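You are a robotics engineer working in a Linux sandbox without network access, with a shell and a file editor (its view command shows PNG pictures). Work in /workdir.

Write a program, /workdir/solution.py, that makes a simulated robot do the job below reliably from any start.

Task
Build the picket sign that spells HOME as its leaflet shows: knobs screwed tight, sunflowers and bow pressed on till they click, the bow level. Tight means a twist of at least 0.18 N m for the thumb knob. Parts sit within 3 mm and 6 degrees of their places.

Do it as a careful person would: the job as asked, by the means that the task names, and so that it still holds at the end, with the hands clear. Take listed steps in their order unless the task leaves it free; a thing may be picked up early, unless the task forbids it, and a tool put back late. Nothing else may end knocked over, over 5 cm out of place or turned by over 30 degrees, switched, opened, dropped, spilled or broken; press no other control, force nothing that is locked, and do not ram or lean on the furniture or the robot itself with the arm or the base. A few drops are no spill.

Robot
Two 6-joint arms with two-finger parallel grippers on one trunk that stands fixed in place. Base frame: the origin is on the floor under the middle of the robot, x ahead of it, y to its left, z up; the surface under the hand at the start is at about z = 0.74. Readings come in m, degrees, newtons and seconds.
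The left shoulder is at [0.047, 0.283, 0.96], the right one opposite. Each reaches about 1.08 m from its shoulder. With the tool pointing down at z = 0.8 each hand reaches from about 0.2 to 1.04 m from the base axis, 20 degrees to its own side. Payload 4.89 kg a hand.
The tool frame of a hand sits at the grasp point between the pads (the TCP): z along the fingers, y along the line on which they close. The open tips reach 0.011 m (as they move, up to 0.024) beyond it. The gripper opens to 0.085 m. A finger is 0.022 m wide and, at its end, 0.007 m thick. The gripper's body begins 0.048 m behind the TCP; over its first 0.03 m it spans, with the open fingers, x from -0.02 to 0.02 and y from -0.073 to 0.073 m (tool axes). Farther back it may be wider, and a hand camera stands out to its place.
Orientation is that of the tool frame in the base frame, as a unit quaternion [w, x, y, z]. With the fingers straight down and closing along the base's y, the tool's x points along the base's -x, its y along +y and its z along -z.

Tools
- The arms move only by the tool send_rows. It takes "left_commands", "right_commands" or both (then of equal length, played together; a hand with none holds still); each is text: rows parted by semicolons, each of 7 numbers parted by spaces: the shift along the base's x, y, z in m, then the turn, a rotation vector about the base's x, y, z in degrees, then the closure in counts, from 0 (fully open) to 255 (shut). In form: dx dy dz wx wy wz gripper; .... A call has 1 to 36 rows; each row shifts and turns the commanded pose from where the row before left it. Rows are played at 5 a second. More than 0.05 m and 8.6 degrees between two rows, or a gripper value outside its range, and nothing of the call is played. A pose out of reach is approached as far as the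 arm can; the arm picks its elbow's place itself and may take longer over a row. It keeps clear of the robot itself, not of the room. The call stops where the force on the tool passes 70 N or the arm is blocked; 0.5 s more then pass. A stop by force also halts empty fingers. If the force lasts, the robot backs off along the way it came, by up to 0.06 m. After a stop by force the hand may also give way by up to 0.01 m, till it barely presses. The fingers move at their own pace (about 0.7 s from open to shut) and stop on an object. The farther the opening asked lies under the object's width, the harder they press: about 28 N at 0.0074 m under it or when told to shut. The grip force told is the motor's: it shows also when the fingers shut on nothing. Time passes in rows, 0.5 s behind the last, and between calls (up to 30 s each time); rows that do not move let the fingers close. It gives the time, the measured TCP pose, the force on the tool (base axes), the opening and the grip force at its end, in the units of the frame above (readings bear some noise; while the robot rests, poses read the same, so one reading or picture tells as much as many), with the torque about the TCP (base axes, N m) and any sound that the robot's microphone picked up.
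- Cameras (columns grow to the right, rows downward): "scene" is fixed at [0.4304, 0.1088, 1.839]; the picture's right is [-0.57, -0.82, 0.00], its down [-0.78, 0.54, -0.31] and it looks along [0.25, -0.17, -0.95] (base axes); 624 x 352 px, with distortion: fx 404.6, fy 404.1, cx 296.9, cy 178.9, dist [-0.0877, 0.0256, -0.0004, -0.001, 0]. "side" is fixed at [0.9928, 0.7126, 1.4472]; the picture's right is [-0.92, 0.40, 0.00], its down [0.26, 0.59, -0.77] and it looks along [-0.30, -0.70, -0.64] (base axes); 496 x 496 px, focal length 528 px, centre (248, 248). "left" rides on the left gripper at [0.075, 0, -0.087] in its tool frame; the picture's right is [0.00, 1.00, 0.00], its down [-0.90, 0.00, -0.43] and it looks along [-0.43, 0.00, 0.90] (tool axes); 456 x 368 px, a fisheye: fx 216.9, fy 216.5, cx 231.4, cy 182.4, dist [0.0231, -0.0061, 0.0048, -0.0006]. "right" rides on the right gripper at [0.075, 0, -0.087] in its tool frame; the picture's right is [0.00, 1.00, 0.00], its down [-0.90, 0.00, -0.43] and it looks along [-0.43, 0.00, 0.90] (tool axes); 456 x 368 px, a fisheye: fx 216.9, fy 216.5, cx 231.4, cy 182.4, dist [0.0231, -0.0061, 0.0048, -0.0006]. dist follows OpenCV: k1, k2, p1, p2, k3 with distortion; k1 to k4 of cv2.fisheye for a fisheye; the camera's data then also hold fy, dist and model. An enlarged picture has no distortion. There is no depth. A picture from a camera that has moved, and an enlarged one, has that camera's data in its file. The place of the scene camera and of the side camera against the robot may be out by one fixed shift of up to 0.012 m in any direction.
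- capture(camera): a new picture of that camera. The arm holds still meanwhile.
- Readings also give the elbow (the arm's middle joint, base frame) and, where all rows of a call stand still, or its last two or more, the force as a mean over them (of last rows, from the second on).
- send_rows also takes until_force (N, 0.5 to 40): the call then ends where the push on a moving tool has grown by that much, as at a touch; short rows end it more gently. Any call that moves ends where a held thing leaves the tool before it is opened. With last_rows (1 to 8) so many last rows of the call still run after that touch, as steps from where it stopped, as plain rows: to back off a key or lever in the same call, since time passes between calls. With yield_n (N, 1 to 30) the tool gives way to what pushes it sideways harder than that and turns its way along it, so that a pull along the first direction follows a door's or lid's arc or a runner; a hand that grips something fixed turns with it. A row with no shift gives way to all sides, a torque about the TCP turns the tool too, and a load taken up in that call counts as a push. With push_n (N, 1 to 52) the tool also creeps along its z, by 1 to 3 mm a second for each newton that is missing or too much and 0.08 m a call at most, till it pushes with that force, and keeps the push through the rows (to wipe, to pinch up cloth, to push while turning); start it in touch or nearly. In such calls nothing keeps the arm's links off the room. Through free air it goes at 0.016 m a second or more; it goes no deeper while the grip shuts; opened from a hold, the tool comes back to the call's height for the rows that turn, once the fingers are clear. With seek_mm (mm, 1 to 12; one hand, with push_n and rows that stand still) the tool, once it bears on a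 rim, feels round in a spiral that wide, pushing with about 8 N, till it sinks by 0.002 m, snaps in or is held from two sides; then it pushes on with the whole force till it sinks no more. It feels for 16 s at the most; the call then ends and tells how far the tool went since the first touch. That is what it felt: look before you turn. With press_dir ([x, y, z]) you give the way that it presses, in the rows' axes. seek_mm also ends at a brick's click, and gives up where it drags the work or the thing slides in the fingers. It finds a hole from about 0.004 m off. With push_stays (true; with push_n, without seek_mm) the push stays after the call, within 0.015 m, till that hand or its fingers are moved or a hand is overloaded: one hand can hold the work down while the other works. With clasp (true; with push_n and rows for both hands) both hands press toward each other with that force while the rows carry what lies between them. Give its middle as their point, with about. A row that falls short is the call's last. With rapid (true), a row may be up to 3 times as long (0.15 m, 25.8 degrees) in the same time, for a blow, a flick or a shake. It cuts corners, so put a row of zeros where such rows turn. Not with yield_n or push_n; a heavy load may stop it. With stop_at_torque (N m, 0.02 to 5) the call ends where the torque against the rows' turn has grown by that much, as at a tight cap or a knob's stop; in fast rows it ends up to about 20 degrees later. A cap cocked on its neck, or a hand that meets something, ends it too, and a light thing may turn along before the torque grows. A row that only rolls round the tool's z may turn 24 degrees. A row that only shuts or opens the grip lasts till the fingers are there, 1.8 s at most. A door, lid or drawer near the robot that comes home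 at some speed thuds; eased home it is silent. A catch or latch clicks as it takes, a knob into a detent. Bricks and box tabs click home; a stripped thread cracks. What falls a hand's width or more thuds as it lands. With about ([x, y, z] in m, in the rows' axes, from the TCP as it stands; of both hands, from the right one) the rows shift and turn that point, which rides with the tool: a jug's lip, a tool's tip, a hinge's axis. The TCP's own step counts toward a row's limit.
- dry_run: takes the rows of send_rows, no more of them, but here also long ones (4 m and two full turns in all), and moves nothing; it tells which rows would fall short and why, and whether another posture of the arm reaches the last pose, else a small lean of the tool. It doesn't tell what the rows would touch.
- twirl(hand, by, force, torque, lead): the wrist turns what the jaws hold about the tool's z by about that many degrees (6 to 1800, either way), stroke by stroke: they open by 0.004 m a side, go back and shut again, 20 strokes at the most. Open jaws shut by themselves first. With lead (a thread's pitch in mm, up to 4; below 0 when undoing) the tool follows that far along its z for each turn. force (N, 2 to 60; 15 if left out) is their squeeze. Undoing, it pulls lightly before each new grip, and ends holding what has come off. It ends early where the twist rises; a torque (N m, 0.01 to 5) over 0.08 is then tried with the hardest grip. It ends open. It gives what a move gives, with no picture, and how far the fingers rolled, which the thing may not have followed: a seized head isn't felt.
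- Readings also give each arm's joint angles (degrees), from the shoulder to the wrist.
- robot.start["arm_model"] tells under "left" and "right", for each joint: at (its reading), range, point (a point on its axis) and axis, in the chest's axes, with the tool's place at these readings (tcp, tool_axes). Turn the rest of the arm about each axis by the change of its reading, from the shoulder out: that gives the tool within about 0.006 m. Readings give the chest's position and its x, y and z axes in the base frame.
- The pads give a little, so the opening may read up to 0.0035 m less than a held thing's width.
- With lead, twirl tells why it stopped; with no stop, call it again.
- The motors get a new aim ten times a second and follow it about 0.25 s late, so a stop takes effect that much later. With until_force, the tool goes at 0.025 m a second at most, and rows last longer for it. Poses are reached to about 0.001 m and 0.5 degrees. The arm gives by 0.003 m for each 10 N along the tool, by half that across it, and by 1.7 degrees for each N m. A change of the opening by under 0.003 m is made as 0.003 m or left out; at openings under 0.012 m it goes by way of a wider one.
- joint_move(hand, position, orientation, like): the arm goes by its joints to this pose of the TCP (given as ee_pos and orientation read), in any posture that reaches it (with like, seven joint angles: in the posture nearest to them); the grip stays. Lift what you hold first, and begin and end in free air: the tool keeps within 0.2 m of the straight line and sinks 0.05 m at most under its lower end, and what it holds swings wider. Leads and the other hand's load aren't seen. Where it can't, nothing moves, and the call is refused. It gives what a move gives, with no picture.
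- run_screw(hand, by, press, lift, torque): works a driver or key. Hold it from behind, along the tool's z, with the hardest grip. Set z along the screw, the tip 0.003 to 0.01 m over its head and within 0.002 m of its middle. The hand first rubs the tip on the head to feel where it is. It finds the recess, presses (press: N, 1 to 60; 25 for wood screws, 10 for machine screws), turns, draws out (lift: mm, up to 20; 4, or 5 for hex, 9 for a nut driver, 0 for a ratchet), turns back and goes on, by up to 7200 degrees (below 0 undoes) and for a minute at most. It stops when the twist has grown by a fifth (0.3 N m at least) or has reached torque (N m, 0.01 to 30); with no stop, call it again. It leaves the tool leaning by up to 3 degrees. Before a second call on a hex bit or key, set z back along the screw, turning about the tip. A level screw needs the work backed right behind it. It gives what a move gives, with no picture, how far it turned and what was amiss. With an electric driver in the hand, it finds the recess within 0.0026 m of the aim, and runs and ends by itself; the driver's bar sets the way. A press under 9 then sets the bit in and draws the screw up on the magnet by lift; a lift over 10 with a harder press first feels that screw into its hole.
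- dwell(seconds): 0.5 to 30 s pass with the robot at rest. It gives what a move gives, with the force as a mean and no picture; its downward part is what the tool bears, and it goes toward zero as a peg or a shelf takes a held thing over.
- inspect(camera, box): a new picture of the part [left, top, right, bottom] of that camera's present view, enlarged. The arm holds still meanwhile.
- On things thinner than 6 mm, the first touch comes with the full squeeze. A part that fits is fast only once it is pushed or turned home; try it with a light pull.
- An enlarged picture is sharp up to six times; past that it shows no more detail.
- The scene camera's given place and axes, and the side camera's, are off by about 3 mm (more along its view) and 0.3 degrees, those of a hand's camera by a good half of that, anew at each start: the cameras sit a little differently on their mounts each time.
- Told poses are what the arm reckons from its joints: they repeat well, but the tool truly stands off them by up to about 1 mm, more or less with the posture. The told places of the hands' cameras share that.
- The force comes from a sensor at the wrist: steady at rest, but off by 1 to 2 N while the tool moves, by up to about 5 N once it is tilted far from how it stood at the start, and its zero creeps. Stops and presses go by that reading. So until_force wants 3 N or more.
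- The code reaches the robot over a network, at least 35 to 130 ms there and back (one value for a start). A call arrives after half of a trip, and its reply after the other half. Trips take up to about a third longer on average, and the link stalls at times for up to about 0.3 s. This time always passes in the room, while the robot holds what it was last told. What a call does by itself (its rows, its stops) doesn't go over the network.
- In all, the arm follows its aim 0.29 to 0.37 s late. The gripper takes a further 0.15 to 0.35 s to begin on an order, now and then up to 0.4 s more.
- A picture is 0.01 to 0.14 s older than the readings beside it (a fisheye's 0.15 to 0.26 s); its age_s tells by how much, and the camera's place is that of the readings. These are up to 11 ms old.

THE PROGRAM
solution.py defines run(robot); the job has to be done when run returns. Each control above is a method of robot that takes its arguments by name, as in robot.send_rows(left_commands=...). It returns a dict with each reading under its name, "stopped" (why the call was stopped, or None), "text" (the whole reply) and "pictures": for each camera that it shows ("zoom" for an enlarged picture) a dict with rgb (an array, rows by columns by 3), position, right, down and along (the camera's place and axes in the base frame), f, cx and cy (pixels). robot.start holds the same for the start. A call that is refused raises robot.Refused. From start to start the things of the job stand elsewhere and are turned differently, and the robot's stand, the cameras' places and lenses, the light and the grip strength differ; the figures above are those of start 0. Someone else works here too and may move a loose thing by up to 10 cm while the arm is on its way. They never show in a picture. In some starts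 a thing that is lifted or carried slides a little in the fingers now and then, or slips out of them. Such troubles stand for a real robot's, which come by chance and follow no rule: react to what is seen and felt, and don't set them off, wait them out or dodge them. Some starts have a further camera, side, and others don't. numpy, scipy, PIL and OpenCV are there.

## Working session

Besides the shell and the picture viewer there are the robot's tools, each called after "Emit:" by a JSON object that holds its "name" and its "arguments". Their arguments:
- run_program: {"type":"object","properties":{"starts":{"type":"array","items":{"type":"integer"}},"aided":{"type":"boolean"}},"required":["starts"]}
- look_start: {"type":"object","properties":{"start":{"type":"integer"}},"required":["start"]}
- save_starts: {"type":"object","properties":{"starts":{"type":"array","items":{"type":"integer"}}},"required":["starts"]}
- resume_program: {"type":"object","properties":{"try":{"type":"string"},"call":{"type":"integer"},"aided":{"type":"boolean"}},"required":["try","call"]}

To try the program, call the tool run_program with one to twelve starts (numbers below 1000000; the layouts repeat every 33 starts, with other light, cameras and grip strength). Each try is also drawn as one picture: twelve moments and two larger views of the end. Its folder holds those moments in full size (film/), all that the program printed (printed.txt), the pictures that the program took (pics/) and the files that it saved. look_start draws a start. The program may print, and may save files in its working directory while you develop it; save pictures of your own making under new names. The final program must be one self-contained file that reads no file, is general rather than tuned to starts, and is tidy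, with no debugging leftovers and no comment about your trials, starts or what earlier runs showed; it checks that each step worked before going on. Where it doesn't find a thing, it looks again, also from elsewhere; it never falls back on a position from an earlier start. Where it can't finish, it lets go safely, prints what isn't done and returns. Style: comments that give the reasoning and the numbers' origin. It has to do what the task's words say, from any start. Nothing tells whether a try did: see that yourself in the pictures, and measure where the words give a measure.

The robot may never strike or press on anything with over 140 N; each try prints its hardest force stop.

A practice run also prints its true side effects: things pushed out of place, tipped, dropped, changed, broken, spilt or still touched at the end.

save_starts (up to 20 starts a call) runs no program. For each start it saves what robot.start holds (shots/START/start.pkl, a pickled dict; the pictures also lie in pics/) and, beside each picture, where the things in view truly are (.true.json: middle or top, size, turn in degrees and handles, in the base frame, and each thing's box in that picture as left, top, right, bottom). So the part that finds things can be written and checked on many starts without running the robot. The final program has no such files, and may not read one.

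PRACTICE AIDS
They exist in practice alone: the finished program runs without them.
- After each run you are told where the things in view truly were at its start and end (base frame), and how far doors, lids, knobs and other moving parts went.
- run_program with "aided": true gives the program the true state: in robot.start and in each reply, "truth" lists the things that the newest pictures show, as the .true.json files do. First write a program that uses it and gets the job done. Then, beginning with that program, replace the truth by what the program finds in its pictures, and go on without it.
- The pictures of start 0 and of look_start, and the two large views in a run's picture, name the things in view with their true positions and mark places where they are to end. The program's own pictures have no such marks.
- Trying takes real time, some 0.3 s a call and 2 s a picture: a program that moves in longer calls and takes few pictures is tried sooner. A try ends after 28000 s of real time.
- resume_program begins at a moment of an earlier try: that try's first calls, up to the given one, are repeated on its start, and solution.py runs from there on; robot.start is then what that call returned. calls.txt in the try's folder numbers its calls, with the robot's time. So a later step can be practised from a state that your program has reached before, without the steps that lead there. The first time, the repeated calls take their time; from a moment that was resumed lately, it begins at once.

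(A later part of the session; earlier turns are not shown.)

```bash
cd /workdir && cat src/30_fit.py src/40_survey.py
```

```text
# ---------------------------------------------------------------- pictures and pose fitting

def tip_reach(opening):
    """How far the finger tips stand beyond the TCP: they swing on 57 mm links, from 11 mm when
    open to 24 mm when shut."""
    return 0.0241 - 0.057 + np.sqrt(0.057 ** 2 - (opening / 2 - 0.0062) ** 2)


def gripper_solids(opening):
    """Pads, finger links and body in the tool frame."""
    y, tip = opening / 2 / MM, tip_reach(opening) / MM
    solids = [prism(oblong(-38, 38, -38, 38), -75, -130), prism(oblong(-20, 20, -38, 38), -48, -80)]
    for side in (1, -1):
        solids.append(prism(oblong(-11, 11, side * y, side * (y + 7)), tip - 38, tip))
        links = [(9, y + 7, tip - 5), (9, y + 14, tip - 8), (13, y + 2, tip - 38),
                 (14, y + 22, tip - 36), (14, y / 2 + 54, tip - 50), (20, y + 2, tip - 46),
                 (20, 8, -60), (20, 70, -65)]
        solids.append(Solid([np.array([s * a, side * b, c]) * MM
                             for a, b, c in links for s in (1, -1)]))
    return solids


class View:
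    """A hand camera's picture with the camera's pose (x right, y down, z along).

    That pose is reckoned from the tool's, so that what is seen and where the hand goes agree.
    """

    def __init__(self, picture, tool, mount, opening):
        self.tool, self.camera = tool, tool @ mount
        self.focal = np.array([picture['f'], picture.get('fy', picture['f'])], float)
        self.centre = np.array([picture['cx'], picture['cy']], float) - 0.5  # told from the corner
        self.fisheye = picture['dist'] if picture.get('model') == 'fisheye' else None
        self.rgb = np.asarray(picture['rgb'], np.float32)
        self.gripper = [(solid, self.tool) for solid in gripper_solids(opening)]
        self.blurred = {}

    @property
    def eye(self):
        return self.camera[:3, 3]

    def local(self, points):
        return (np.asarray(points, float) - self.eye) @ self.camera[:3, :3]

    def project(self, points):
        local = self.local(points)
        if self.fisheye is None:
            return self.centre + self.focal * local[..., :2] / np.maximum(local[..., 2:], 1e-3)
        off = np.linalg.norm(local[..., :2], axis=-1, keepdims=True) + 1e-12
        theta = np.arctan2(off, local[..., 2:])
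        bent = theta * (1 + sum(k * theta ** (2 * i + 2) for i, k in enumerate(self.fisheye)))
        return self.centre + self.focal * local[..., :2] * bent / off

    def inside(self, pixels, border=2):
        size = np.array(self.rgb.shape[1::-1])
        return np.all((pixels > border) & (pixels < size - 1 - border), axis=-1)

    def colours(self, pixels, blur=0.7):
        """Colours at a 2-D array of pixel positions."""
        blur = max(0.7, round(blur * 2) / 2)
        if blur not in self.blurred:
            self.blurred[blur] = cv2.GaussianBlur(self.rgb, (0, 0), blur)
        return cv2.remap(self.blurred[blur], pixels.astype(np.float32), None, cv2.INTER_LINEAR,
                         borderMode=cv2.BORDER_REPLICATE)

    def blocked(self, points, bodies, reach=0.995, margin=MM):
        """Which sight lines to the points meet one of the (solid, pose) bodies."""
        hit = np.zeros(len(points), bool)
        rays = points - self.eye
        rays /= np.linalg.norm(rays, axis=1, keepdims=True)
        for solid, pose in bodies:
            near = np.linalg.norm(np.cross(rays, carry(pose, solid.middle) - self.eye), axis=1)
            test = (near < solid.radius + 2 * abs(margin)) & ~hit
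            if test.any():
                back = inverse(pose)
                hit[test] = solid.crossed(carry(back, self.eye), carry(back, points[test]),
                                          reach, margin)
        return hit


def along_loop(view, world, spacing):
    """Evenly spread points on a closed loop, with the loop's outward normals in the picture."""
    pixels = view.project(world)
    sides = np.roll(pixels, -1, 0) - pixels
    lengths = np.linalg.norm(sides, axis=1) + 1e-9
    ends = np.cumsum(lengths)
    count = int(np.clip(ends[-1] / spacing, 12, 160))
    at = (np.arange(count) + 0.5) * ends[-1] / count
    side = np.searchsorted(ends, at)
    share = (1 - (ends[side] - at) / lengths[side])[:, None]
    points = world[side] * (1 - share) + np.roll(world, -1, 0)[side] * share
    sense = np.sign(np.sum(pixels[:, 0] * sides[:, 1] - pixels[:, 1] * sides[:, 0]))
    return points, sense * sides[side][:, ::-1] * [1, -1] / lengths[side, None]


def contour(view, layer, pose, others):
    """Visible points of a layer's outline, with their normals."""
    points, normals = [], []
    for shape in layer.shapes:
        if isinstance(shape, Solid):
            world = carry(pose, shape.corners)
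            hull = cv2.convexHull(view.project(world).astype(np.float32), returnPoints=False)
            on, normal = along_loop(view, world[hull[:, 0]], 4)
            siblings = [(other, pose) for other in layer.shapes if other is not shape]
            free = ~view.blocked(on, siblings, 9, 0.2 * MM)
        else:
            on, normal = along_loop(view, carry(pose, shape), 4)
            free = np.full(len(on), (view.eye - on[0]) @ pose[:3, 2] > 0)
        points.append(on[free])
        normals.append(normal[free])
    points, normals = np.vstack(points), np.vstack(normals)
    seen = view.inside(view.project(points), 4) & (view.local(points)[:, 2] > 0.02)
    seen &= ~view.blocked(points, view.gripper, 9 if layer.shade is None else 0.995)
    seen &= ~view.blocked(points, others)
    seen &= ~view.blocked(points, [(solid, pose) for solid in layer.hidden_by], 0.995, 0)
    return points[seen], normals[seen]


def belonging(colours, inner, outer):
    """For each colour, the chance that it is the part's and not the surroundings', judged by
    histograms of the colours just inside and just outside the present outline."""
    cells = np.minimum(np.sqrt(np.maximum(colours, 0)) * 1.5, 23).astype(int) @ [576, 24, 1]
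    counts = []
    for chosen in (cells[:, inner], cells[:, outer]):
        count = np.bincount(chosen.ravel(), minlength=24 ** 3).reshape(24, 24, 24) / chosen.size
        counts.append(gaussian_filter(count, 0.6).ravel()[cells] + 1e-6)
    return counts[0] / (counts[0] + counts[1])


def find_edges(view, layer, points, normals, reach):
    """Search along each normal, up to reach metres, for the layer's edge.

    Returns the edges' offsets in metres and a weight that is 0 where there is no edge.
    """
    scale = view.focal[0] / view.local(points)[:, 2]
    step = max(1.0, float(np.median(scale)) * reach / 10)
    span = int(np.ceil(max(2.0, np.median(scale) * reach / step)))
    offsets = np.arange(-span - 5, span + 6)
    pixels = view.project(points)[:, None] + normals[:, None] * (offsets * step)[:, None]
    colours = view.colours(pixels, 0.6 * step)
    change = (colours[:, 2:] - colours[:, :-2]) / 2
    floor = 25 + (colours[:, 2:] + colours[:, :-2]).mean(2) / 2
    if layer.shade is None:
        strength = np.linalg.norm(change, axis=2) / np.sqrt(floor * 150)
        own = belonging(colours, offsets < -0.3 * span - 1, offsets > 0.3 * span + 1)
        sums = np.cumsum(own, 1) / 4
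        drop = 2 * sums[:, 4:-5] - sums[:, :-9] - sums[:, 9:] - own[:, 5:-4] / 4 + own[:, 9:] / 4
        fitting = np.clip(drop[:, :2 * span + 1], 0.03, 1)
    else:
        strength = np.maximum(0, -change @ layer.shade) / np.sqrt(floor * 150)
        fitting = 1.0
    before, here, after = (strength[:, 3 + i:4 + i + 2 * span] for i in range(3))
    nearness = np.exp(-0.5 * (offsets[5:-5] / span) ** 2)
    merit = np.sqrt(np.minimum(here, 0.25)) * fitting * nearness
    merit *= (here >= before) & (here > after) & (here > 0.012)
    rows, best = np.arange(len(points)), merit.argmax(1)
    low, top, high = before[rows, best], here[rows, best], after[rows, best]
    between = 0.5 * (high - low) / np.maximum(2 * top - low - high, 1e-6)
    found = (best - span + np.clip(between, -0.5, 0.5)) * step / scale
    return found, np.minimum(merit[rows, best] / nearness[best] / 0.2, 1) * (merit[rows, best] > 0)


def edge_equations(view, model, pose, reach, others):
    """Per outline point: its place, the direction in which a shift of it is seen, the shift
    that would bring it on the edge, and that edge's weight."""
    found = [(np.zeros((0, 3)), np.zeros((0, 3)), np.zeros(0), np.zeros(0))]
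    for layer in model.layers:
        if not layer.reach[0] <= reach <= layer.reach[1]:
            continue
        points, normals = contour(view, layer, pose, others)
        if len(points) < 4:
            continue
        offsets, weights = find_edges(view, layer, points, normals, reach)
        local = view.local(points)
        slant = -(normals * local[:, :2]).sum(1) / local[:, 2]
        directions = np.c_[normals, slant] @ view.camera[:3, :3].T
        found.append((points, directions, offsets, weights * layer.weight))
    return [np.concatenate(column) for column in zip(*found)]


def robust(offsets, weights, reach):
    """Cauchy weights over the variance of one edge point (0.4 mm, as neighbours err alike)."""
    return weights / (1 + (offsets / (0.25 * reach)) ** 2) / max(0.4 * MM, 0.25 * reach) ** 2


class Fit:
    """A fitted pose; share is the part of the visible outline that lies on an edge."""

    def __init__(self, pose, share, count):
        self.pose, self.share, self.count = pose, share, count


def fit_pose(model, pose, views, reaches, spread, others=(), axes=None, riders=()):
    """Move a model till its outlines lie on the pictures' edges.

    reaches are the search widths of the rounds, in mm. spread says how far the pose may be
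    expected to lie from this first guess: mm along, then degrees about, the given axes (the
    guess's own by default). others are bodies that may hide it; riders are further (model, pose,
    others) that move along with it.
    """
    anchor, members = pose, [(model, pose, others), *riders]
    axes = np.kron(np.eye(2), anchor[:3, :3] if axes is None else axes)
    sigma = np.r_[np.array(spread[:3]) * MM, np.radians(spread[3:])]
    prior = axes @ np.diag(sigma ** -2) @ axes.T
    for reach in np.array(reaches) * MM:
        motion = pose @ inverse(anchor)
        parts = [edge_equations(view, shape, motion @ start, reach, hiding)
                 for view in views for shape, start, hiding in members]
        points, directions, offsets, weights = (np.concatenate(c) for c in zip(*parts))
        if len(points) < 8:  # a close-up may show only the details of a later round
            fit = Fit(pose, 0.0, 0)
            continue
        rows = np.c_[directions, np.cross(points - pose[:3, 3], directions)]
        away = np.r_[pose[:3, 3] - anchor[:3, 3],
                     np.radians(rotvec(pose[:3, :3] @ anchor[:3, :3].T))]
        step = np.zeros(6)
        for width in (2, 1, 1, 1):
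            weighted = rows.T * robust(offsets - rows @ step, weights, reach * width)
            step = np.linalg.solve(weighted @ rows + prior, weighted @ offsets - prior @ away)
        pose = frame(pose[:3, 3] + step[:3], rot(np.degrees(step[3:])) @ pose[:3, :3])
        close = np.exp(-0.5 * ((offsets - rows @ step) / (0.45 * reach)) ** 2)
        fit = Fit(pose, float(np.mean(close * np.minimum(2 * weights, 1))), len(points))
    return fit


def fit_mount(model, pose, views, height):
    """How the camera truly sits in the tool frame, from views of one thing with the hand turned.

    The told place errs by up to 3 mm and 0.3 degrees. That error turns with the hand while the
    thing stays, so both can be solved for together. Only its upright part hardly shows that way;
    the thing's known height settles it. Returns the mount and the thing's pose.
    """
    told, error = inverse(views[0].tool) @ views[0].camera, np.zeros(6)
    prior = np.diag(np.r_[1, 1, 0.1 * MM, 1, 1, 1, [3 * MM] * 3, [0.004] * 3] ** -2)
    for reach in np.array([6, 5, 4, 3, 2, 2, 1.5, 1, 1, 1]) * MM:
        parts = []
        for view in views:
            points, directions, offsets, weights = edge_equations(view, model, pose, reach, ())
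            seen = directions @ view.camera[:3, :3]
            rows = np.c_[directions, np.cross(points - pose[:3, 3], directions),
                         -seen, -np.cross(view.local(points), seen)]
            parts.append((rows, offsets, weights))
        rows, offsets, weights = (np.concatenate(c) for c in zip(*parts))
        step = np.zeros(12)
        for width in (2, 1, 1, 1):
            weighted = rows.T * robust(offsets - rows @ step, weights, reach * width) / 10
            away = np.r_[0, 0, pose[2, 3] - height, 0, 0, 0, error]
            step = np.linalg.solve(weighted @ rows + prior, weighted @ offsets - prior @ away)
        pose = frame(pose[:3, 3] + step[:3], rot(np.degrees(step[3:6])) @ pose[:3, :3])
        error += step[6:]
        mount = told @ frame(error[:3], rot(np.degrees(error[3:])))
        for view in views:
            view.camera = view.tool @ mount
    return mount, pose


# ---------------------------------------------------------------- finding things by colour

TABLE_Z = 0.74  # the told height of the surface
BOARD_Z = TABLE_Z + 0.009  # the kit lies on a 9 mm board
FACE_Z = BOARD_Z + 0.014  # the back's face; most parts have their top within 3 mm of this height


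def chroma(rgb):
    """Logarithms of red and of blue over green; the 6 keeps noise in the dark from looking gaudy."""
    logs = np.log(rgb + 6)
    return logs[..., 0] - logs[..., 1], logs[..., 2] - logs[..., 1]


def board_tint(view):
    """The board's chroma in a camera; all colours are judged against it, which undoes the cast.

    It is the tan that lies right below the camera: farther out the floor has nearly the same.
    """
    steps = np.linspace(-0.15, 0.15, 60)
    below = np.stack(np.broadcast_arrays(view.eye[0] + steps[:, None], view.eye[1] + 2 * steps,
                                         BOARD_Z), -1)
    pixels = view.project(below)
    rgb = view.colours(pixels, 1)[view.inside(pixels)]
    red, blue = chroma(rgb)
    tan = (red > 0.05) & (red < 0.35) & (blue < -0.15) & (blue > -0.55) & (rgb[:, 1] > 70)
    lean = red + 0.57 * blue  # higher on the darker wood of the back and the rails
    tan &= lean < np.percentile(lean[tan], 20) + 0.05
    return np.median(red[tan]), np.median(blue[tan])


def paint(view, tint):
    """Per pixel: red and blue against the board's, and brightness against the board's."""
    rgb = cv2.GaussianBlur(view.rgb, (0, 0), 0.8)
    red, blue = chroma(rgb)
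    red, blue, light = red - tint[0], blue - tint[1], rgb.mean(2)
    glaring = rgb.min(2) > 232  # clipped to a hueless white, which only paint and paper reach
    red[glaring], blue[glaring] = -0.15, 0.22
    board = (np.hypot(red, blue) < 0.07) & (light > 50)
    table = (np.hypot(red + 0.27, blue - 0.36) < 0.09) & (light > 60)
    levels = np.r_[light[board], light[table] / 1.2]
    return np.dstack([red, blue, light / (np.median(levels) if len(levels) > 500 else 140)])


def colour_classes(colour):
    """Masks by colour. Against the board (0, 0, 1) the table is about (-0.27, 0.36, 1.2), paper and
    white paint (-0.15, 0.2, 1.5), green paint (-0.29, 0.1, 1.1), the back and rails (0.1, 0.06,
    0.7), black parts (-0.16, 0.3, 0.2 to 0.8 with their sheen) and petals (0.2, -0.7, 0.9)."""
    red, blue, light = np.moveaxis(colour, -1, 0)
    bluish = (blue - red > 0.535) & (blue > 0.25)
    greenish = (red < -0.17) & (blue + 1.3 * red <= -0.08) & ((blue > -0.03) | (red < -0.26))
    grey = (blue > 0.1) & (red < -0.05) & ~bluish & ~greenish
    return {
        'table': bluish & (light > 0.5),
        'board': (np.hypot(red, blue) < 0.09) & (light > 0.6),
        'white': grey & (light > 0.95),
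        'paper': grey & (light > 0.95) & (blue - red < 0.48),
        'green': greenish & (light > 0.5),
        'leaf': greenish & (blue < 0.1) & (red < -0.33),
        'brown': (red + 0.57 * blue > 0.06) & (red > 0.025) & (blue < 0.2) & (light < 1.25),
        'black': (grey & (light < 0.85)) | ((light < 0.5) & (blue > 0.08) & (red < 0.05)),
        'yellow': (blue < -0.2) & (red > -0.2),  # in sunlight the petals' red clips
        'red': (red > 0.12) & (blue > 0.12) & (red + blue > 0.36),
    }


class Plan:
    """A top view of a patch of the table, pieced together from pictures and sorted by colour.

    With a room, sight lines that meet the leaflet or pass the table's edge are left out.
    """

    def __init__(self, views, low, high, cell, height=FACE_Z, room=None):
        self.low, self.cell, self.height = np.asarray(low, float), cell, height
        xs, ys = (np.arange(a, b, cell) for a, b in zip(low, high))
        points = np.stack(np.broadcast_arrays(xs[:, None], ys[None], height), -1)
        colour = np.zeros(points.shape, np.float32)
        best = np.full(points.shape[:2], 0.45)  # cosine of the flattest sight line still used
        for view in views:
            pixels = view.project(points)
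            rays = view.eye - points
            steep = rays[..., 2] / np.linalg.norm(rays, axis=2)
            ground = points - rays * (height - TABLE_Z) / rays[..., 2:]
            coarse = ground[::3, ::3]
            hiding = view.gripper + view.load + (room.leaflet if room else [])
            hidden = view.blocked(coarse.reshape(-1, 3), hiding, 1, 3 * MM)
            hidden = np.kron(hidden.reshape(coarse.shape[:2]), np.ones((3, 3), bool))
            use = view.inside(pixels) & ~hidden[:len(xs), :len(ys)] & (steep > best)
            if room:
                use &= within(room.table, ground, 0.003)
            if view.fisheye is not None:  # the lens's rim is dark
                use &= np.linalg.norm(pixels - view.centre, axis=2) < 0.97 * view.focal[0]
            colour[use] = cv2.remap(view.paint, pixels.astype(np.float32), None,
                                    cv2.INTER_LINEAR)[use]
            best[use] = steep[use]
        self.colour = colour  #DEV
        self.seen = best > 0.45
        self.masks = {name: mask & self.seen for name, mask in colour_classes(colour).items()}
        self.open = self.seen.copy()

    def cells(self, points):
        """OpenCV drawing coordinates of world points."""
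        return np.round((np.asarray(points)[:, :2] - self.low) / self.cell)[:, ::-1].astype(np.int32)

    def world(self, cells):
        return np.asarray(cells, float).reshape(-1, 2)[:, ::-1] * self.cell + self.low

    def area(self, points, grow=0.0):
        """The mask of the points' convex hull, grown (or shrunk) by so many metres."""
        mask = np.zeros(self.seen.shape, np.uint8)
        hull = cv2.convexHull(self.cells(points))
        cv2.fillConvexPoly(mask, hull, 1)
        cv2.polylines(mask, [hull], True, int(grow >= 0), max(1, int(2 * abs(grow) / self.cell)))
        return mask > 0

    def explain(self, parts, eye):
        """Take known parts' own colours out of the masks, so that what lies on them still shows.
        Later parts cover earlier ones."""
        covered = np.zeros(self.seen.shape, bool)
        for part in parts[::-1]:
            rays = part.corners - eye
            corners = eye + rays * (self.height - eye[2]) / rays[:, 2:]
            for name in FOOTPRINTS[part.kind][0]:
                self.masks[name] &= covered | ~self.area(corners, 0.003)
            covered |= self.area(corners, -0.005)

    def patches(self, mask, least, thinnest):
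        """Outlines of a mask's patches of at least that area, largest first, less thin threads."""
        brush = np.ones((int(thinnest / self.cell) | 1,) * 2)
        mask = cv2.morphologyEx(mask.astype(np.uint8), cv2.MORPH_OPEN, brush)
        loops = cv2.findContours(mask, cv2.RETR_EXTERNAL, cv2.CHAIN_APPROX_SIMPLE)[0]
        return [self.world(loop) for loop in sorted(loops, key=cv2.contourArea, reverse=True)
                if cv2.contourArea(loop) * self.cell ** 2 > least]

    def search(self, footprint, count):
        """The best matches of a footprint: (score, place, heading), best first.

        The score is how much of the footprint has its colours, less how much of a 7 mm band round
        it has them too. Each match is struck out, so nothing is found twice.
        """
        colours, outlines, turns, least = footprint
        mask = (np.any([self.masks[name] for name in colours], 0) & self.open).astype(np.float32)
        shape = outline(outlines[0], 0)
        half = int((np.linalg.norm(shape, axis=1).max() + 0.012) / self.cell)
        score, turn_of = np.zeros(mask.shape), np.zeros(mask.shape)
        for corners, turn in itertools.product(outlines, turns):
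            body = np.zeros((2 * half + 1,) * 2, np.uint8)
            spots = (outline(corners, 0) @ rot_z(turn).T)[:, 1::-1] / self.cell + half
            cv2.fillPoly(body, [np.round(spots * 8).astype(np.int32)], 1, shift=3)
            distance = cv2.distanceTransform(1 - body, cv2.DIST_L2, 3) * self.cell
            band = (distance > 0.002) & (distance < 0.009)
            response = cv2.filter2D(mask, -1, body / body.sum() - band / band.sum(),
                                    borderType=cv2.BORDER_CONSTANT)
            turn_of[response > score] = turn
            score = np.maximum(score, response)
        matches = []
        while len(matches) < count and score.max() > least:
            row, column = np.unravel_index(score.argmax(), score.shape)
            place = np.r_[self.world([column, row])[0], self.height]
            matches.append((score[row, column], place, turn_of[row, column]))
            taken = carry(frame(place, rot_z(turn_of[row, column])), shape)
            self.open &= ~self.area(taken, 0.004)
            score[self.area(taken, 0.4 * np.ptp(shape, axis=0)[:2].min())] = 0
        return matches


def disc(radius):
    return ring(radius, 0)[:, :2] / MM


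# kind: colour classes, footprints in mm, turns to try and the least score. A sunflower on its side
# shows little more than its green stalk; it scores over 0.5, the brass hanger under 0.4.
FOOTPRINTS = {
    'back': (['brown'], [oblong(-85, 85, -145, 145)], range(-90, 90, 5), 0.45),
    'rail': (['brown'], [RAIL_OUTLINE], range(-90, 90, 4), 0.45),
    'white picket': (['white'], [PICKET_OUTLINE], range(0, 360, 5), 0.5),
    'green picket': (['green', 'leaf'], [PICKET_OUTLINE], range(0, 360, 5), 0.5),
    'plaque': (['black', 'leaf', 'white', 'green'], [PLATE_OUTLINE], range(0, 180, 10), 0.5),
    'sunflower': (['yellow', 'leaf'], [disc(17), disc(9)], [0], 0.4),
    'bow': (['red'], [oblong(-7, 7, -23, 23)], range(0, 180, 10), 0.22),
    'knob': (['black'], [disc(14)], [0], 0.28),
}
SIGN_COLOURS = ['brown', 'white', 'green', 'black', 'leaf', 'yellow', 'red']
# The large kinds are searched first, since their holes and shadows could pass for small parts.
KIT = {'back': 1, 'rail': 2, 'white picket': 2, 'green picket': 2, 'plaque': 4, 'sunflower': 4,
       'bow': 1, 'knob': 4}
TOPS = {'back': 0, 'rail': 6, 'white picket': 6, 'green picket': 6, 'plaque': 14, 'sunflower': 14,
        'bow': 14, 'knob': 14}  # how far (mm) a kind's origin usually lies under the plan
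REACHED = (0.2, -0.95), (1.35, 0.95)  # corners of the region that the two hands can look at


def rectangle_round(points):
    return cv2.boxPoints(cv2.minAreaRect(np.asarray(points, np.float32))).astype(float)


def within(polygon, points, margin=0.0):
    """Which points lie inside a convex polygon by at least the margin, seen from above."""
    sides = ConvexHull(polygon).equations
    return (np.asarray(points)[..., :2] @ sides[:, :2].T + sides[:, 2]).max(-1) < -margin


class Room:
    """The fixed things, from a plan at the table's height: table, board, leaflet and walls."""

    def __init__(self, views):
        self.plan = plan = Plan(views, *REACHED, 0.003, TABLE_Z)
        self.table, self.board, self.leaflet = None, None, []
        blue = plan.patches(plan.masks['table'], 0.003, 0.03)
        if not blue:
            return
        self.blue = np.vstack(blue)
        self.table = rectangle_round(self.blue)
        top = plan.area(self.table, -0.004)
        for wood in plan.patches((plan.masks['board'] | plan.masks['brown']) & top, 0.05, 0.015)[:1]:
            # Seen from over its middle, the board's top reaches out by 3 mm in this plan.
            self.board = rectangle_round(wood)
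            self.board -= 0.003 * np.sign(self.board - self.board.mean(0))
            top[:plan.cells(self.board + 0.009)[:, 1].max()] = False
            for sheet in plan.patches(plan.masks['paper'] & top, 0.015, 0)[:1]:
                self.leaflet = self.wedge_over(sheet)

    @staticmethod
    def wedge_over(sheet):
        """The leaflet is an A-frame behind the board; its foot is the near side of the paper."""
        hull = cv2.approxPolyDP(cv2.convexHull(sheet.astype(np.float32)), 0.008, True)[:, 0]
        sides = [(a, b) for a, b in zip(hull, np.roll(hull, -1, 0)) if abs(a[1] - b[1]) > 0.2]
        if not sides:
            return []
        right, left = sorted(min(sides, key=lambda side: side[0][0] + side[1][0]),
                             key=lambda corner: corner[1])
        across = left - right
        foot = frame(np.r_[(left + right) / 2, TABLE_Z],
                     rot_z(np.degrees(np.arctan2(-across[0], across[1]))))
        # It is an A3 sheet leaning back by 30 degrees; what wasn't seen of it may be on either side.
        half = 210 + abs(np.linalg.norm(across) / MM - 420) / 2
        return [(Solid(np.vstack([outline(oblong(0, 300, -half, half), 0),
                                  outline(oblong(130, 170, -half, half), 265)])), foot)]

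    def slab(self):
        return prism(self.board / MM, TABLE_Z / MM - 9, BOARD_Z / MM)

    def over_ground(self, points):
        """The least distance of the points from the table and the board; below 0 inside them."""
        return min(points[:, 2].min() - TABLE_Z, self.slab.gap(points).min())

    def heights_near(self, point):
        """What a small thing at this place may stand on: table, board or, at its rim, either."""
        return [height for height, there in ((TABLE_Z, not within(self.board, point, 0.012)),
                                             (BOARD_Z, within(self.board, point, -0.008))) if there]

    def bound(self, sense):
        """How far an arm's links may go to one side: to the table's edge, unless floor shows
        beyond it, as a wall may stand right there."""
        if self.table is None:
            return 0.0
        edge = (self.blue[:, 1] * sense).max() - 0.003
        strip = self.plan.area([(x, (edge + y) * sense) for x in (0.4, 1.0) for y in (0.05, 0.15)])
        seen = np.count_nonzero(strip & self.plan.seen)
        floor = np.count_nonzero(strip & (self.plan.masks['board'] | self.plan.masks['brown']))
        return edge + (0.1 if floor > max(0.5 * seen, 200) else 0.0)
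```

```bash
cd /workdir && cat src/50_arm.py src/55_grasp.py
```

```text
# ---------------------------------------------------------------- one arm with its camera

DOWN = np.diag([-1.0, 1.0, -1.0])  # fingers down, closing along y, camera on the robot's side
FULL_OPENING = 0.085
LEFT_THE_TOOL = 'left the tool'  # the robot's words for a thing that has slipped out
LINK_ROOM = 0.07  # the wrist's housing stands about 0.06 m out from the forearm's line
STRAIGHT = 0.9945  # the arm's stretch with the elbow still bent by 12 degrees

# stretch: 1 for a straight arm; bearing: the first joint's turn; twist: the last one's; out and
# low: how far to its side and how far down the forearm's end reaches.
Posture = collections.namedtuple('Posture', 'stretch bearing twist out low')


class Dropped(Exception):
    """The carried part has left the jaws."""


def lean_and_spin(axes):
    """A tool orientation as a lean (rotation vector) after a spin about the vertical."""
    lean = swing(-UP, axes[:, 2])
    return lean, heading(rot(lean).T @ axes @ DOWN)


def rows_through(poses):
    return [np.r_[b[:3, 3] - a[:3, 3], rotvec(b[:3, :3] @ a[:3, :3].T)]
            for a, b in zip(poses, poses[1:])]


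class Arm:
    def __init__(self, robot, side):
        self.robot, self.side, self.sense = robot, side, 1 if side == 'left' else -1
        self.load, self.heard = None, ''
        start = robot.start
        self.read(start)
        self.closure = 0
        self.tint = None
        self.lens = start['pictures'][side]
        model = start['arm_model'][side]
        chest = frame(start['chest position'], np.array(start['chest axes']).T)
        self.base = carry(chest, model['point'][0])
        axes = np.array([self.lens[name] for name in ('right', 'down', 'along')], float).T
        self.mount = inverse(self.pose) @ frame(self.lens['position'],
                                                Rotation.from_matrix(axes).as_matrix())
        # Till the room has been seen, no link goes farther out than the shoulder already stands.
        self.bound = self.sense * self.base[1] + LINK_ROOM

    def read(self, reply):
        w, x, y, z = reply[self.side + '_orientation']
        self.pose = frame(reply[self.side + '_ee_pos'], Rotation.from_quat([x, y, z, w]).as_matrix())
        self.force = np.array(reply.get(self.side + '_mean force', reply[self.side + '_ft_force']))
        self.heard += str(reply.get('heard') or '')
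        self.torque = np.array(reply[self.side + '_ft_torque'])  #DEV
        self.opening = reply[self.side + '_width']
        self.reply = reply
        note('   ', self.side[0], reply['time_s'], (self.pose[:3, 3] * 1000).round(1), 'f', self.force.round(1), 'tq', self.torque, 'w', self.opening, extras(reply) or '', level=2)  #DEV
        return reply

    def posture(self, pose):
        """The arm's shape with the tool at a pose.

        From the arm's model: 0.242 m from the wrist to the TCP, wrist links of 0.1 and 0.134 m,
        and 0.817 m of upper arm and forearm.
        """
        wrist = pose[:3, 3] - 0.242 * pose[:3, 2] - self.base
        aside = np.arcsin(min(1.0, 0.134 / np.hypot(*wrist[:2])))
        bearing = np.arctan2(wrist[1], wrist[0]) + self.sense * aside
        across = np.array([-np.sin(bearing), np.cos(bearing), 0.0])
        link = unit(np.cross(pose[:3, 2], across))
        span = wrist - 0.1 * link
        span -= across * (span @ across)
        return Posture(stretch=np.linalg.norm(span) / 0.817, bearing=np.degrees(bearing),
                       twist=np.degrees(np.arctan2(-link @ pose[:3, 1], -link @ pose[:3, 0])),
                       out=self.sense * (self.base + span)[1] + LINK_ROOM,
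                       low=(self.base + span)[2] - LINK_ROOM)

    def reaches(self, pose, planning=True):
        """Within reach, with the wrist off its stops at 175 degrees and the forearm off the wall
        and the kit. A plan leaves a little to spare for the corrections that follow."""
        arm, used = self.posture(pose), not planning
        return (0.25 < arm.stretch < STRAIGHT + 0.004 * used and abs(arm.twist) < 168 + 6 * used
                and arm.out <= self.bound + 0.003 * used and arm.low > TABLE_Z + 0.07 - 0.01 * used)

    def nearest(self, pose):
        """The pose, drawn in from the end of the arm's reach and from the wall as far as needed."""
        for _ in range(200):
            arm = self.posture(pose)
            if arm.stretch > STRAIGHT:
                pose = shifted(pose, -0.003 * rot_z(arm.bearing)[:, 0])
            elif arm.out > self.bound:
                pose = shifted(pose, [0, -0.003 * self.sense, 0])
            else:
                break
        return pose

    def path(self, start, goal, step=0.045):
        """Poses on the straight way, spinning the way round that the wrist's stops allow."""
        ends = []
        for pose in (start, goal):
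            lean, spin = lean_and_spin(pose[:3, :3])
            arm = self.posture(pose)
            spin += 360 * round((arm.twist + arm.bearing - spin) / 360)
            ends.append(np.r_[pose[:3, 3], lean, spin])
        change = ends[1] - ends[0]
        turn = np.linalg.norm(change[3:6]) + abs(change[6])
        count = int(np.ceil(max(np.linalg.norm(change[:3]) / step, turn / 8.2, 1e-6)))
        stations = ends[0] + change * np.linspace(0, 1, count + 1)[:, None]
        return [frame(s[:3], rot(s[3:6]) @ rot_z(s[6]) @ DOWN) for s in stations]

    def commands(self, rows):
        """Rows of six numbers with the present closure, as the robot takes them."""
        return {self.side + '_commands': '; '.join(
            ' '.join(f'{value:.5f}' for value in row) + f' {self.closure}' for row in rows)}

    def play(self, rows, **options):
        """Send rows; returns why they stopped, if so."""
        for first in range(0, len(rows), 36):
            self.read(self.robot.send_rows(**self.commands(rows[first:first + 36]), **options))
            stopped = self.reply['stopped'] or ''
            if 'out of reach' in self.reply['text']: note('    FELL SHORT', [l for l in self.reply['text'].split('\n') if 'out of reach' in l])  #DEV
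            # Jaws that have shut by 5 mm more are empty, even before the robot says so.
            if self.load and (LEFT_THE_TOOL in stopped or self.opening < self.load.width - 0.005):
                raise Dropped
            if stopped:
                return stopped
        return ''

    def move(self, *goals, step=0.045, rest=2, **options):
        """Go through poses; the still rows at the end let the arm and its pictures catch up."""
        rows = [row for start, goal in zip((self.pose,) + goals, goals)
                for row in rows_through(self.path(start, goal, step))]
        return self.play(rows + [np.zeros(6)] * rest, **options)

    def strides(self, *goals):
        """The same way in long rows, for a dry run."""
        legs = [self.path(start, goal, 1) for start, goal in zip((self.pose,) + goals, goals)]
        return [row for leg in legs for row in rows_through(leg[:-1:7] + leg[-1:])]

    def settle(self, goal):
        """The joints move in steps of about 1 mm at the tool, so try again if it lands far off."""
        for _ in range(4):
            self.move(goal, rest=1)
            if (np.linalg.norm((self.pose - goal)[:2, 3]) < 0.5 * MM
                    and np.linalg.norm(rotvec(self.pose[:3, :3] @ goal[:3, :3].T)) < 0.3):
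                break

    def slide(self, shift, step=0.03, rest=0, **options):
        """Shift the commanded pose, so that a press keeps its force and the aim its correction."""
        count = max(1, int(np.ceil(np.linalg.norm(shift) / step)))
        row = np.r_[np.asarray(shift, float) / count, 0, 0, 0]
        return self.play([row] * count + [np.zeros(6)] * rest, **options)

    def wait(self, rows, **options):
        return self.play([np.zeros(6)] * rows, **options)

    def aim_jaws(self, opening):
        self.closure = int(np.clip(round(255 * (1 - opening / FULL_OPENING)), 0, 255))

    def jaws(self, opening):
        self.aim_jaws(opening)
        self.wait(2)

    def picture(self, points=None):
        """A whole picture, or an enlarged one that takes in the points (six times at most)."""
        if points is None:
            shot = self.robot.capture(camera=self.side)['pictures'][self.side]
        else:
            whole = View(self.lens, self.pose, self.mount, self.opening)
            size = np.array(whole.rgb.shape[1::-1])
            # Beyond 150 px from the middle an undistorted picture would get too coarse.
            pixels = np.clip(whole.project(points), whole.centre - 150, whole.centre + 150)
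            middle = (pixels.min(0) + pixels.max(0)) / 2
            half = max(np.ptp(pixels, axis=0).max() / 2, size[0] / 14)
            box = np.r_[np.maximum(middle - half, 0), np.minimum(middle + half, size - 1)]
            reply = self.robot.inspect(camera=self.side, box=[int(value) for value in box])
            shot = reply['pictures']['zoom']
        view = View(shot, self.pose, self.mount, self.opening)
        self.tint = self.tint or board_tint(view)
        view.paint = paint(view, self.tint)
        if self.load:
            self.load.part.pose = self.load.pose
        view.load = self.load.part.bodies if self.load else []
        keep(self, shot, view)  #DEV
        return view


# ---------------------------------------------------------------- grasps

class Part:
    """A piece of the kit. A plaque's name is known only once it has been read."""

    def __init__(self, kind, pose):
        self.kind, self.name, self.pose = kind, kind, pose
        self.spot, self.seat = (0, 0, 0), None  # once mounted: its place (mm) and pose on the back
        self.fast = False  # whether it has been felt to go home
        self.failed = []  # the tool's poses at which a grasp came to nothing
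        self.put_off = 0  # how often no grasp was found

    @property
    def model(self):
        return MODELS[self.name]

    @property
    def bodies(self):
        return self.model.at(self.pose)

    @property
    def middle(self):
        return carry(self.pose, self.model.middle)

    @property
    def corners(self):
        return carry(self.pose, self.model.corners)

    def surround(self, margin):
        """Points round the part, for framing a picture."""
        return np.vstack([self.corners + margin * way for way in SIX_WAYS])


# A pair of faces to take a part by, in mm and degrees. spins: the turns of the jaws that meet them
# (0 closes along the part's y); middle, tips: the heights of the faces' middle and of the finger
# tips; offsets: how far along the faces the grip may lie from the part's middle; pitch: how far the
# tool may lean about its closing line and still mount the part; aside: the shift in the tool's x
# and y by which the held part uncovers its place for the hand's camera; play: how far from their
# middle the 22 mm pads may take a small part.
Faces = collections.namedtuple('Faces', 'spins width middle tips offsets pitch aside cost play',
                               defaults=((0,), 0, (0, 0), 0, 0))


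class Grip:
    """How a kind is held and put on, in mm.

    entry: how far over its place the part first meets what it goes onto.
    rest: how far over its place it stops under a light push, once it is on.
    """

    def __init__(self, faces, entry, rest=0):
        self.faces, self.entry, self.rest = faces, entry * MM, rest * MM


ALONG_Y, ALONG_X, EVERY_WAY = (0, 180), (90, 270), range(0, 360, 30)
STUB = PEG_TOP - 2 * PLANK  # what stands out of the rails
# A picket's boss offers less hold than its edges, but is free however the picket has fallen.
PICKET_GRIP = Grip([Faces(ALONG_Y, 52, 5, 2.2, (0, -20, 20, -40, 40), pitch=20, aside=(0, 55)),
                    Faces(ALONG_Y, 15.6, 12.8, 10, aside=(0, 55), cost=2.5),
                    Faces(ALONG_X, 15.6, 12.8, 10, pitch=20, aside=(-45, 0), cost=2.5)], PEG_TOP)
GRIPS = {
    'white picket': PICKET_GRIP,
    'green picket': PICKET_GRIP,
    'rail': Grip([Faces(ALONG_X, 26, 5, 2.2, (0, -15, 15, -66, 66), pitch=30, aside=(0, 40))],
                 PEG_TOP - PLANK),
    'knob': Grip([Faces(EVERY_WAY, 27.2, 10.5, 4, play=6)], STUB, rest=6),
    'sunflower': Grip([Faces(EVERY_WAY, 37, 15, 7, pitch=10, play=6)], STUB, rest=1.6),
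    'plaque': Grip([Faces(ALONG_Y, 50, 10, 6, (0, -10, 10), pitch=20, aside=(-40, 0)),
                    Faces(ALONG_X, 56, 10, 6, (0, -10, 10), pitch=20, aside=(-40, 0), cost=0.2)],
                   BOSS_TOP - PLANK),
    'bow': Grip([Faces(ALONG_Y, 46, 6, 2.2, pitch=10, play=6),
                 Faces(ALONG_X, 11.4, 6, 2.2, pitch=10, cost=0.2)], POST_TOP - POST_SHOULDER),
}
# The small parts may be found lying any way up. They right themselves from these leans (degrees),
# about two thirds of those at which their weight passes over the edge of their foot.
TUMBLING = {'knob': 25, 'sunflower': 25, 'bow': 35}


class Grasp:
    """One way to hold a part. In the part's frame, tool is the tool's pose and centre the place
    between the pads; dodge shifts the fingers away from what the part lies on or beside."""

    def __init__(self, faces, spin, pitch, offset, dodge):
        self.name = spin, faces.width, offset, (dodge * 1000).round(1).tolist()  #DEV
        self.faces, self.spin, self.pitch, self.width = faces, spin, pitch, faces.width * MM
        self.centre = rot_z(spin) @ [offset * MM, 0, faces.middle * MM]
        self.cost = abs(offset) / 30 + np.linalg.norm(dodge) / (2 * MM)
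        axes = rot_z(spin) @ rot([0, pitch, 0]) @ DOWN
        depth, lean = (faces.middle - faces.tips) * MM, np.radians(abs(pitch))
        if abs(pitch) <= 30:  # a leaning pad's corner mustn't come much lower than upright tips do
            dodge = dodge + UP * max(0.0, 9 * MM * np.sin(lean) - depth * (1 - np.cos(lean)))
        self.tool = frame(self.centre + dodge - axes[:, 2] * (tip_reach(self.width) - depth), axes)
        # The tips have to come within 1 mm of the faces' middle; slack is what they have to spare.
        self.slack = depth + dodge @ axes[:, 2] + 1 * MM


def grasps_of(part, mounting):
    """The grasps that suit a part: those to mount it with, or all by which it can be moved."""
    up, small = part.pose[2, :3], part.kind in TUMBLING
    for faces in GRIPS[part.kind].faces:
        if mounting:
            pitches = range(-faces.pitch, faces.pitch + 1, 5)
        else:
            pitches = range(-180, 180, 10) if small else range(-30, 31, 10)
        for spin in faces.spins:
            dodges = [up * lift for lift in ((0, 2, 4, 6) if tilt(part.pose) > 3 else (0,))]
            if faces.play and not (mounting and part.kind == 'knob'):  # it turns on the tool's axis
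                dodges += [np.cross(up, rot_z(spin)[:, 1]) * faces.play * side for side in (-1, 1)]
            for pitch, offset, dodge in itertools.product(pitches, faces.offsets, dodges):
                yield Grasp(faces, spin, pitch, offset, dodge * MM)


@functools.lru_cache(maxsize=None)
def hand_cloud(opening_mm):
    """Points on the fingers, the gripper's body, the camera and the wrist, in the tool frame."""
    solids = gripper_solids(opening_mm * MM) + [
        prism(oblong(20, 100, -25, 25), -76, -135), prism(oblong(-55, 55, -55, 55), -140, -300)]
    points = []
    for solid in solids:
        faces = ConvexHull(solid.corners).simplices
        for edge in {tuple(sorted(pair)) for face in faces for pair in itertools.combinations(face, 2)}:
            a, b = solid.corners[list(edge)]
            count = int(np.linalg.norm(a - b) / max(0.004, solid.radius / 5)) + 2
            points.append(np.linspace(a, b, count))
    return np.unique(np.vstack(points).round(5), axis=0)


def clearance(points, bodies, far=0.03):
    """The least distance from the points to the (solid, pose) bodies, up to far."""
    least = far
    for solid, pose in bodies:
        near = np.linalg.norm(points - carry(pose, solid.middle), axis=1) < solid.radius + least
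        if near.any():
            least = min(least, solid.gap(carry(inverse(pose), points[near])).min())
    return least


def hand_at(pose, opening):
    return carry(pose, hand_cloud(round(opening / MM)))


def alike(pose, model):
    """The poses in which a part looks the same as in this one."""
    return [pose @ frame(axes=rot_z(turn)) for turn in range(0, 360, model.period or 30)]


def turn_between(a, b):
    return np.linalg.norm(rotvec(a[:3, :3] @ b[:3, :3].T))


def nearest_alike(pose, model, other):
    """Of the poses that look like this one, that which is turned most like the other."""
    if model.period == ROUND:
        return frame(pose[:3, 3], rot(swing(other[:3, 2], pose[:3, 2])) @ other[:3, :3])
    return min(alike(pose, model), key=lambda turned: turn_between(turned, other))


def lean_of(tool):
    return angle(tool[:3, 2], -UP)


class Carry:
    """A plan to bring a part somewhere: the arm, its grasp, how far the jaws open round the part,
    and the part's pose at the end."""

    def __init__(self, arm, grasp, opening, goal, cost):
        self.arm, self.grasp, self.opening, self.goal, self.cost = arm, grasp, opening, goal, cost


class Load:
    """A part in an arm's jaws; hold is its pose in the tool frame, origin where it lay."""

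    def __init__(self, arm, part, grasp, hold):
        self.arm, self.part, self.grasp, self.hold = arm, part, grasp, hold
        self.width, self.origin = arm.opening, part.pose

    @property
    def pose(self):
        return self.arm.pose @ self.hold

    def tool_for(self, pose):
        return pose @ inverse(self.hold)
```

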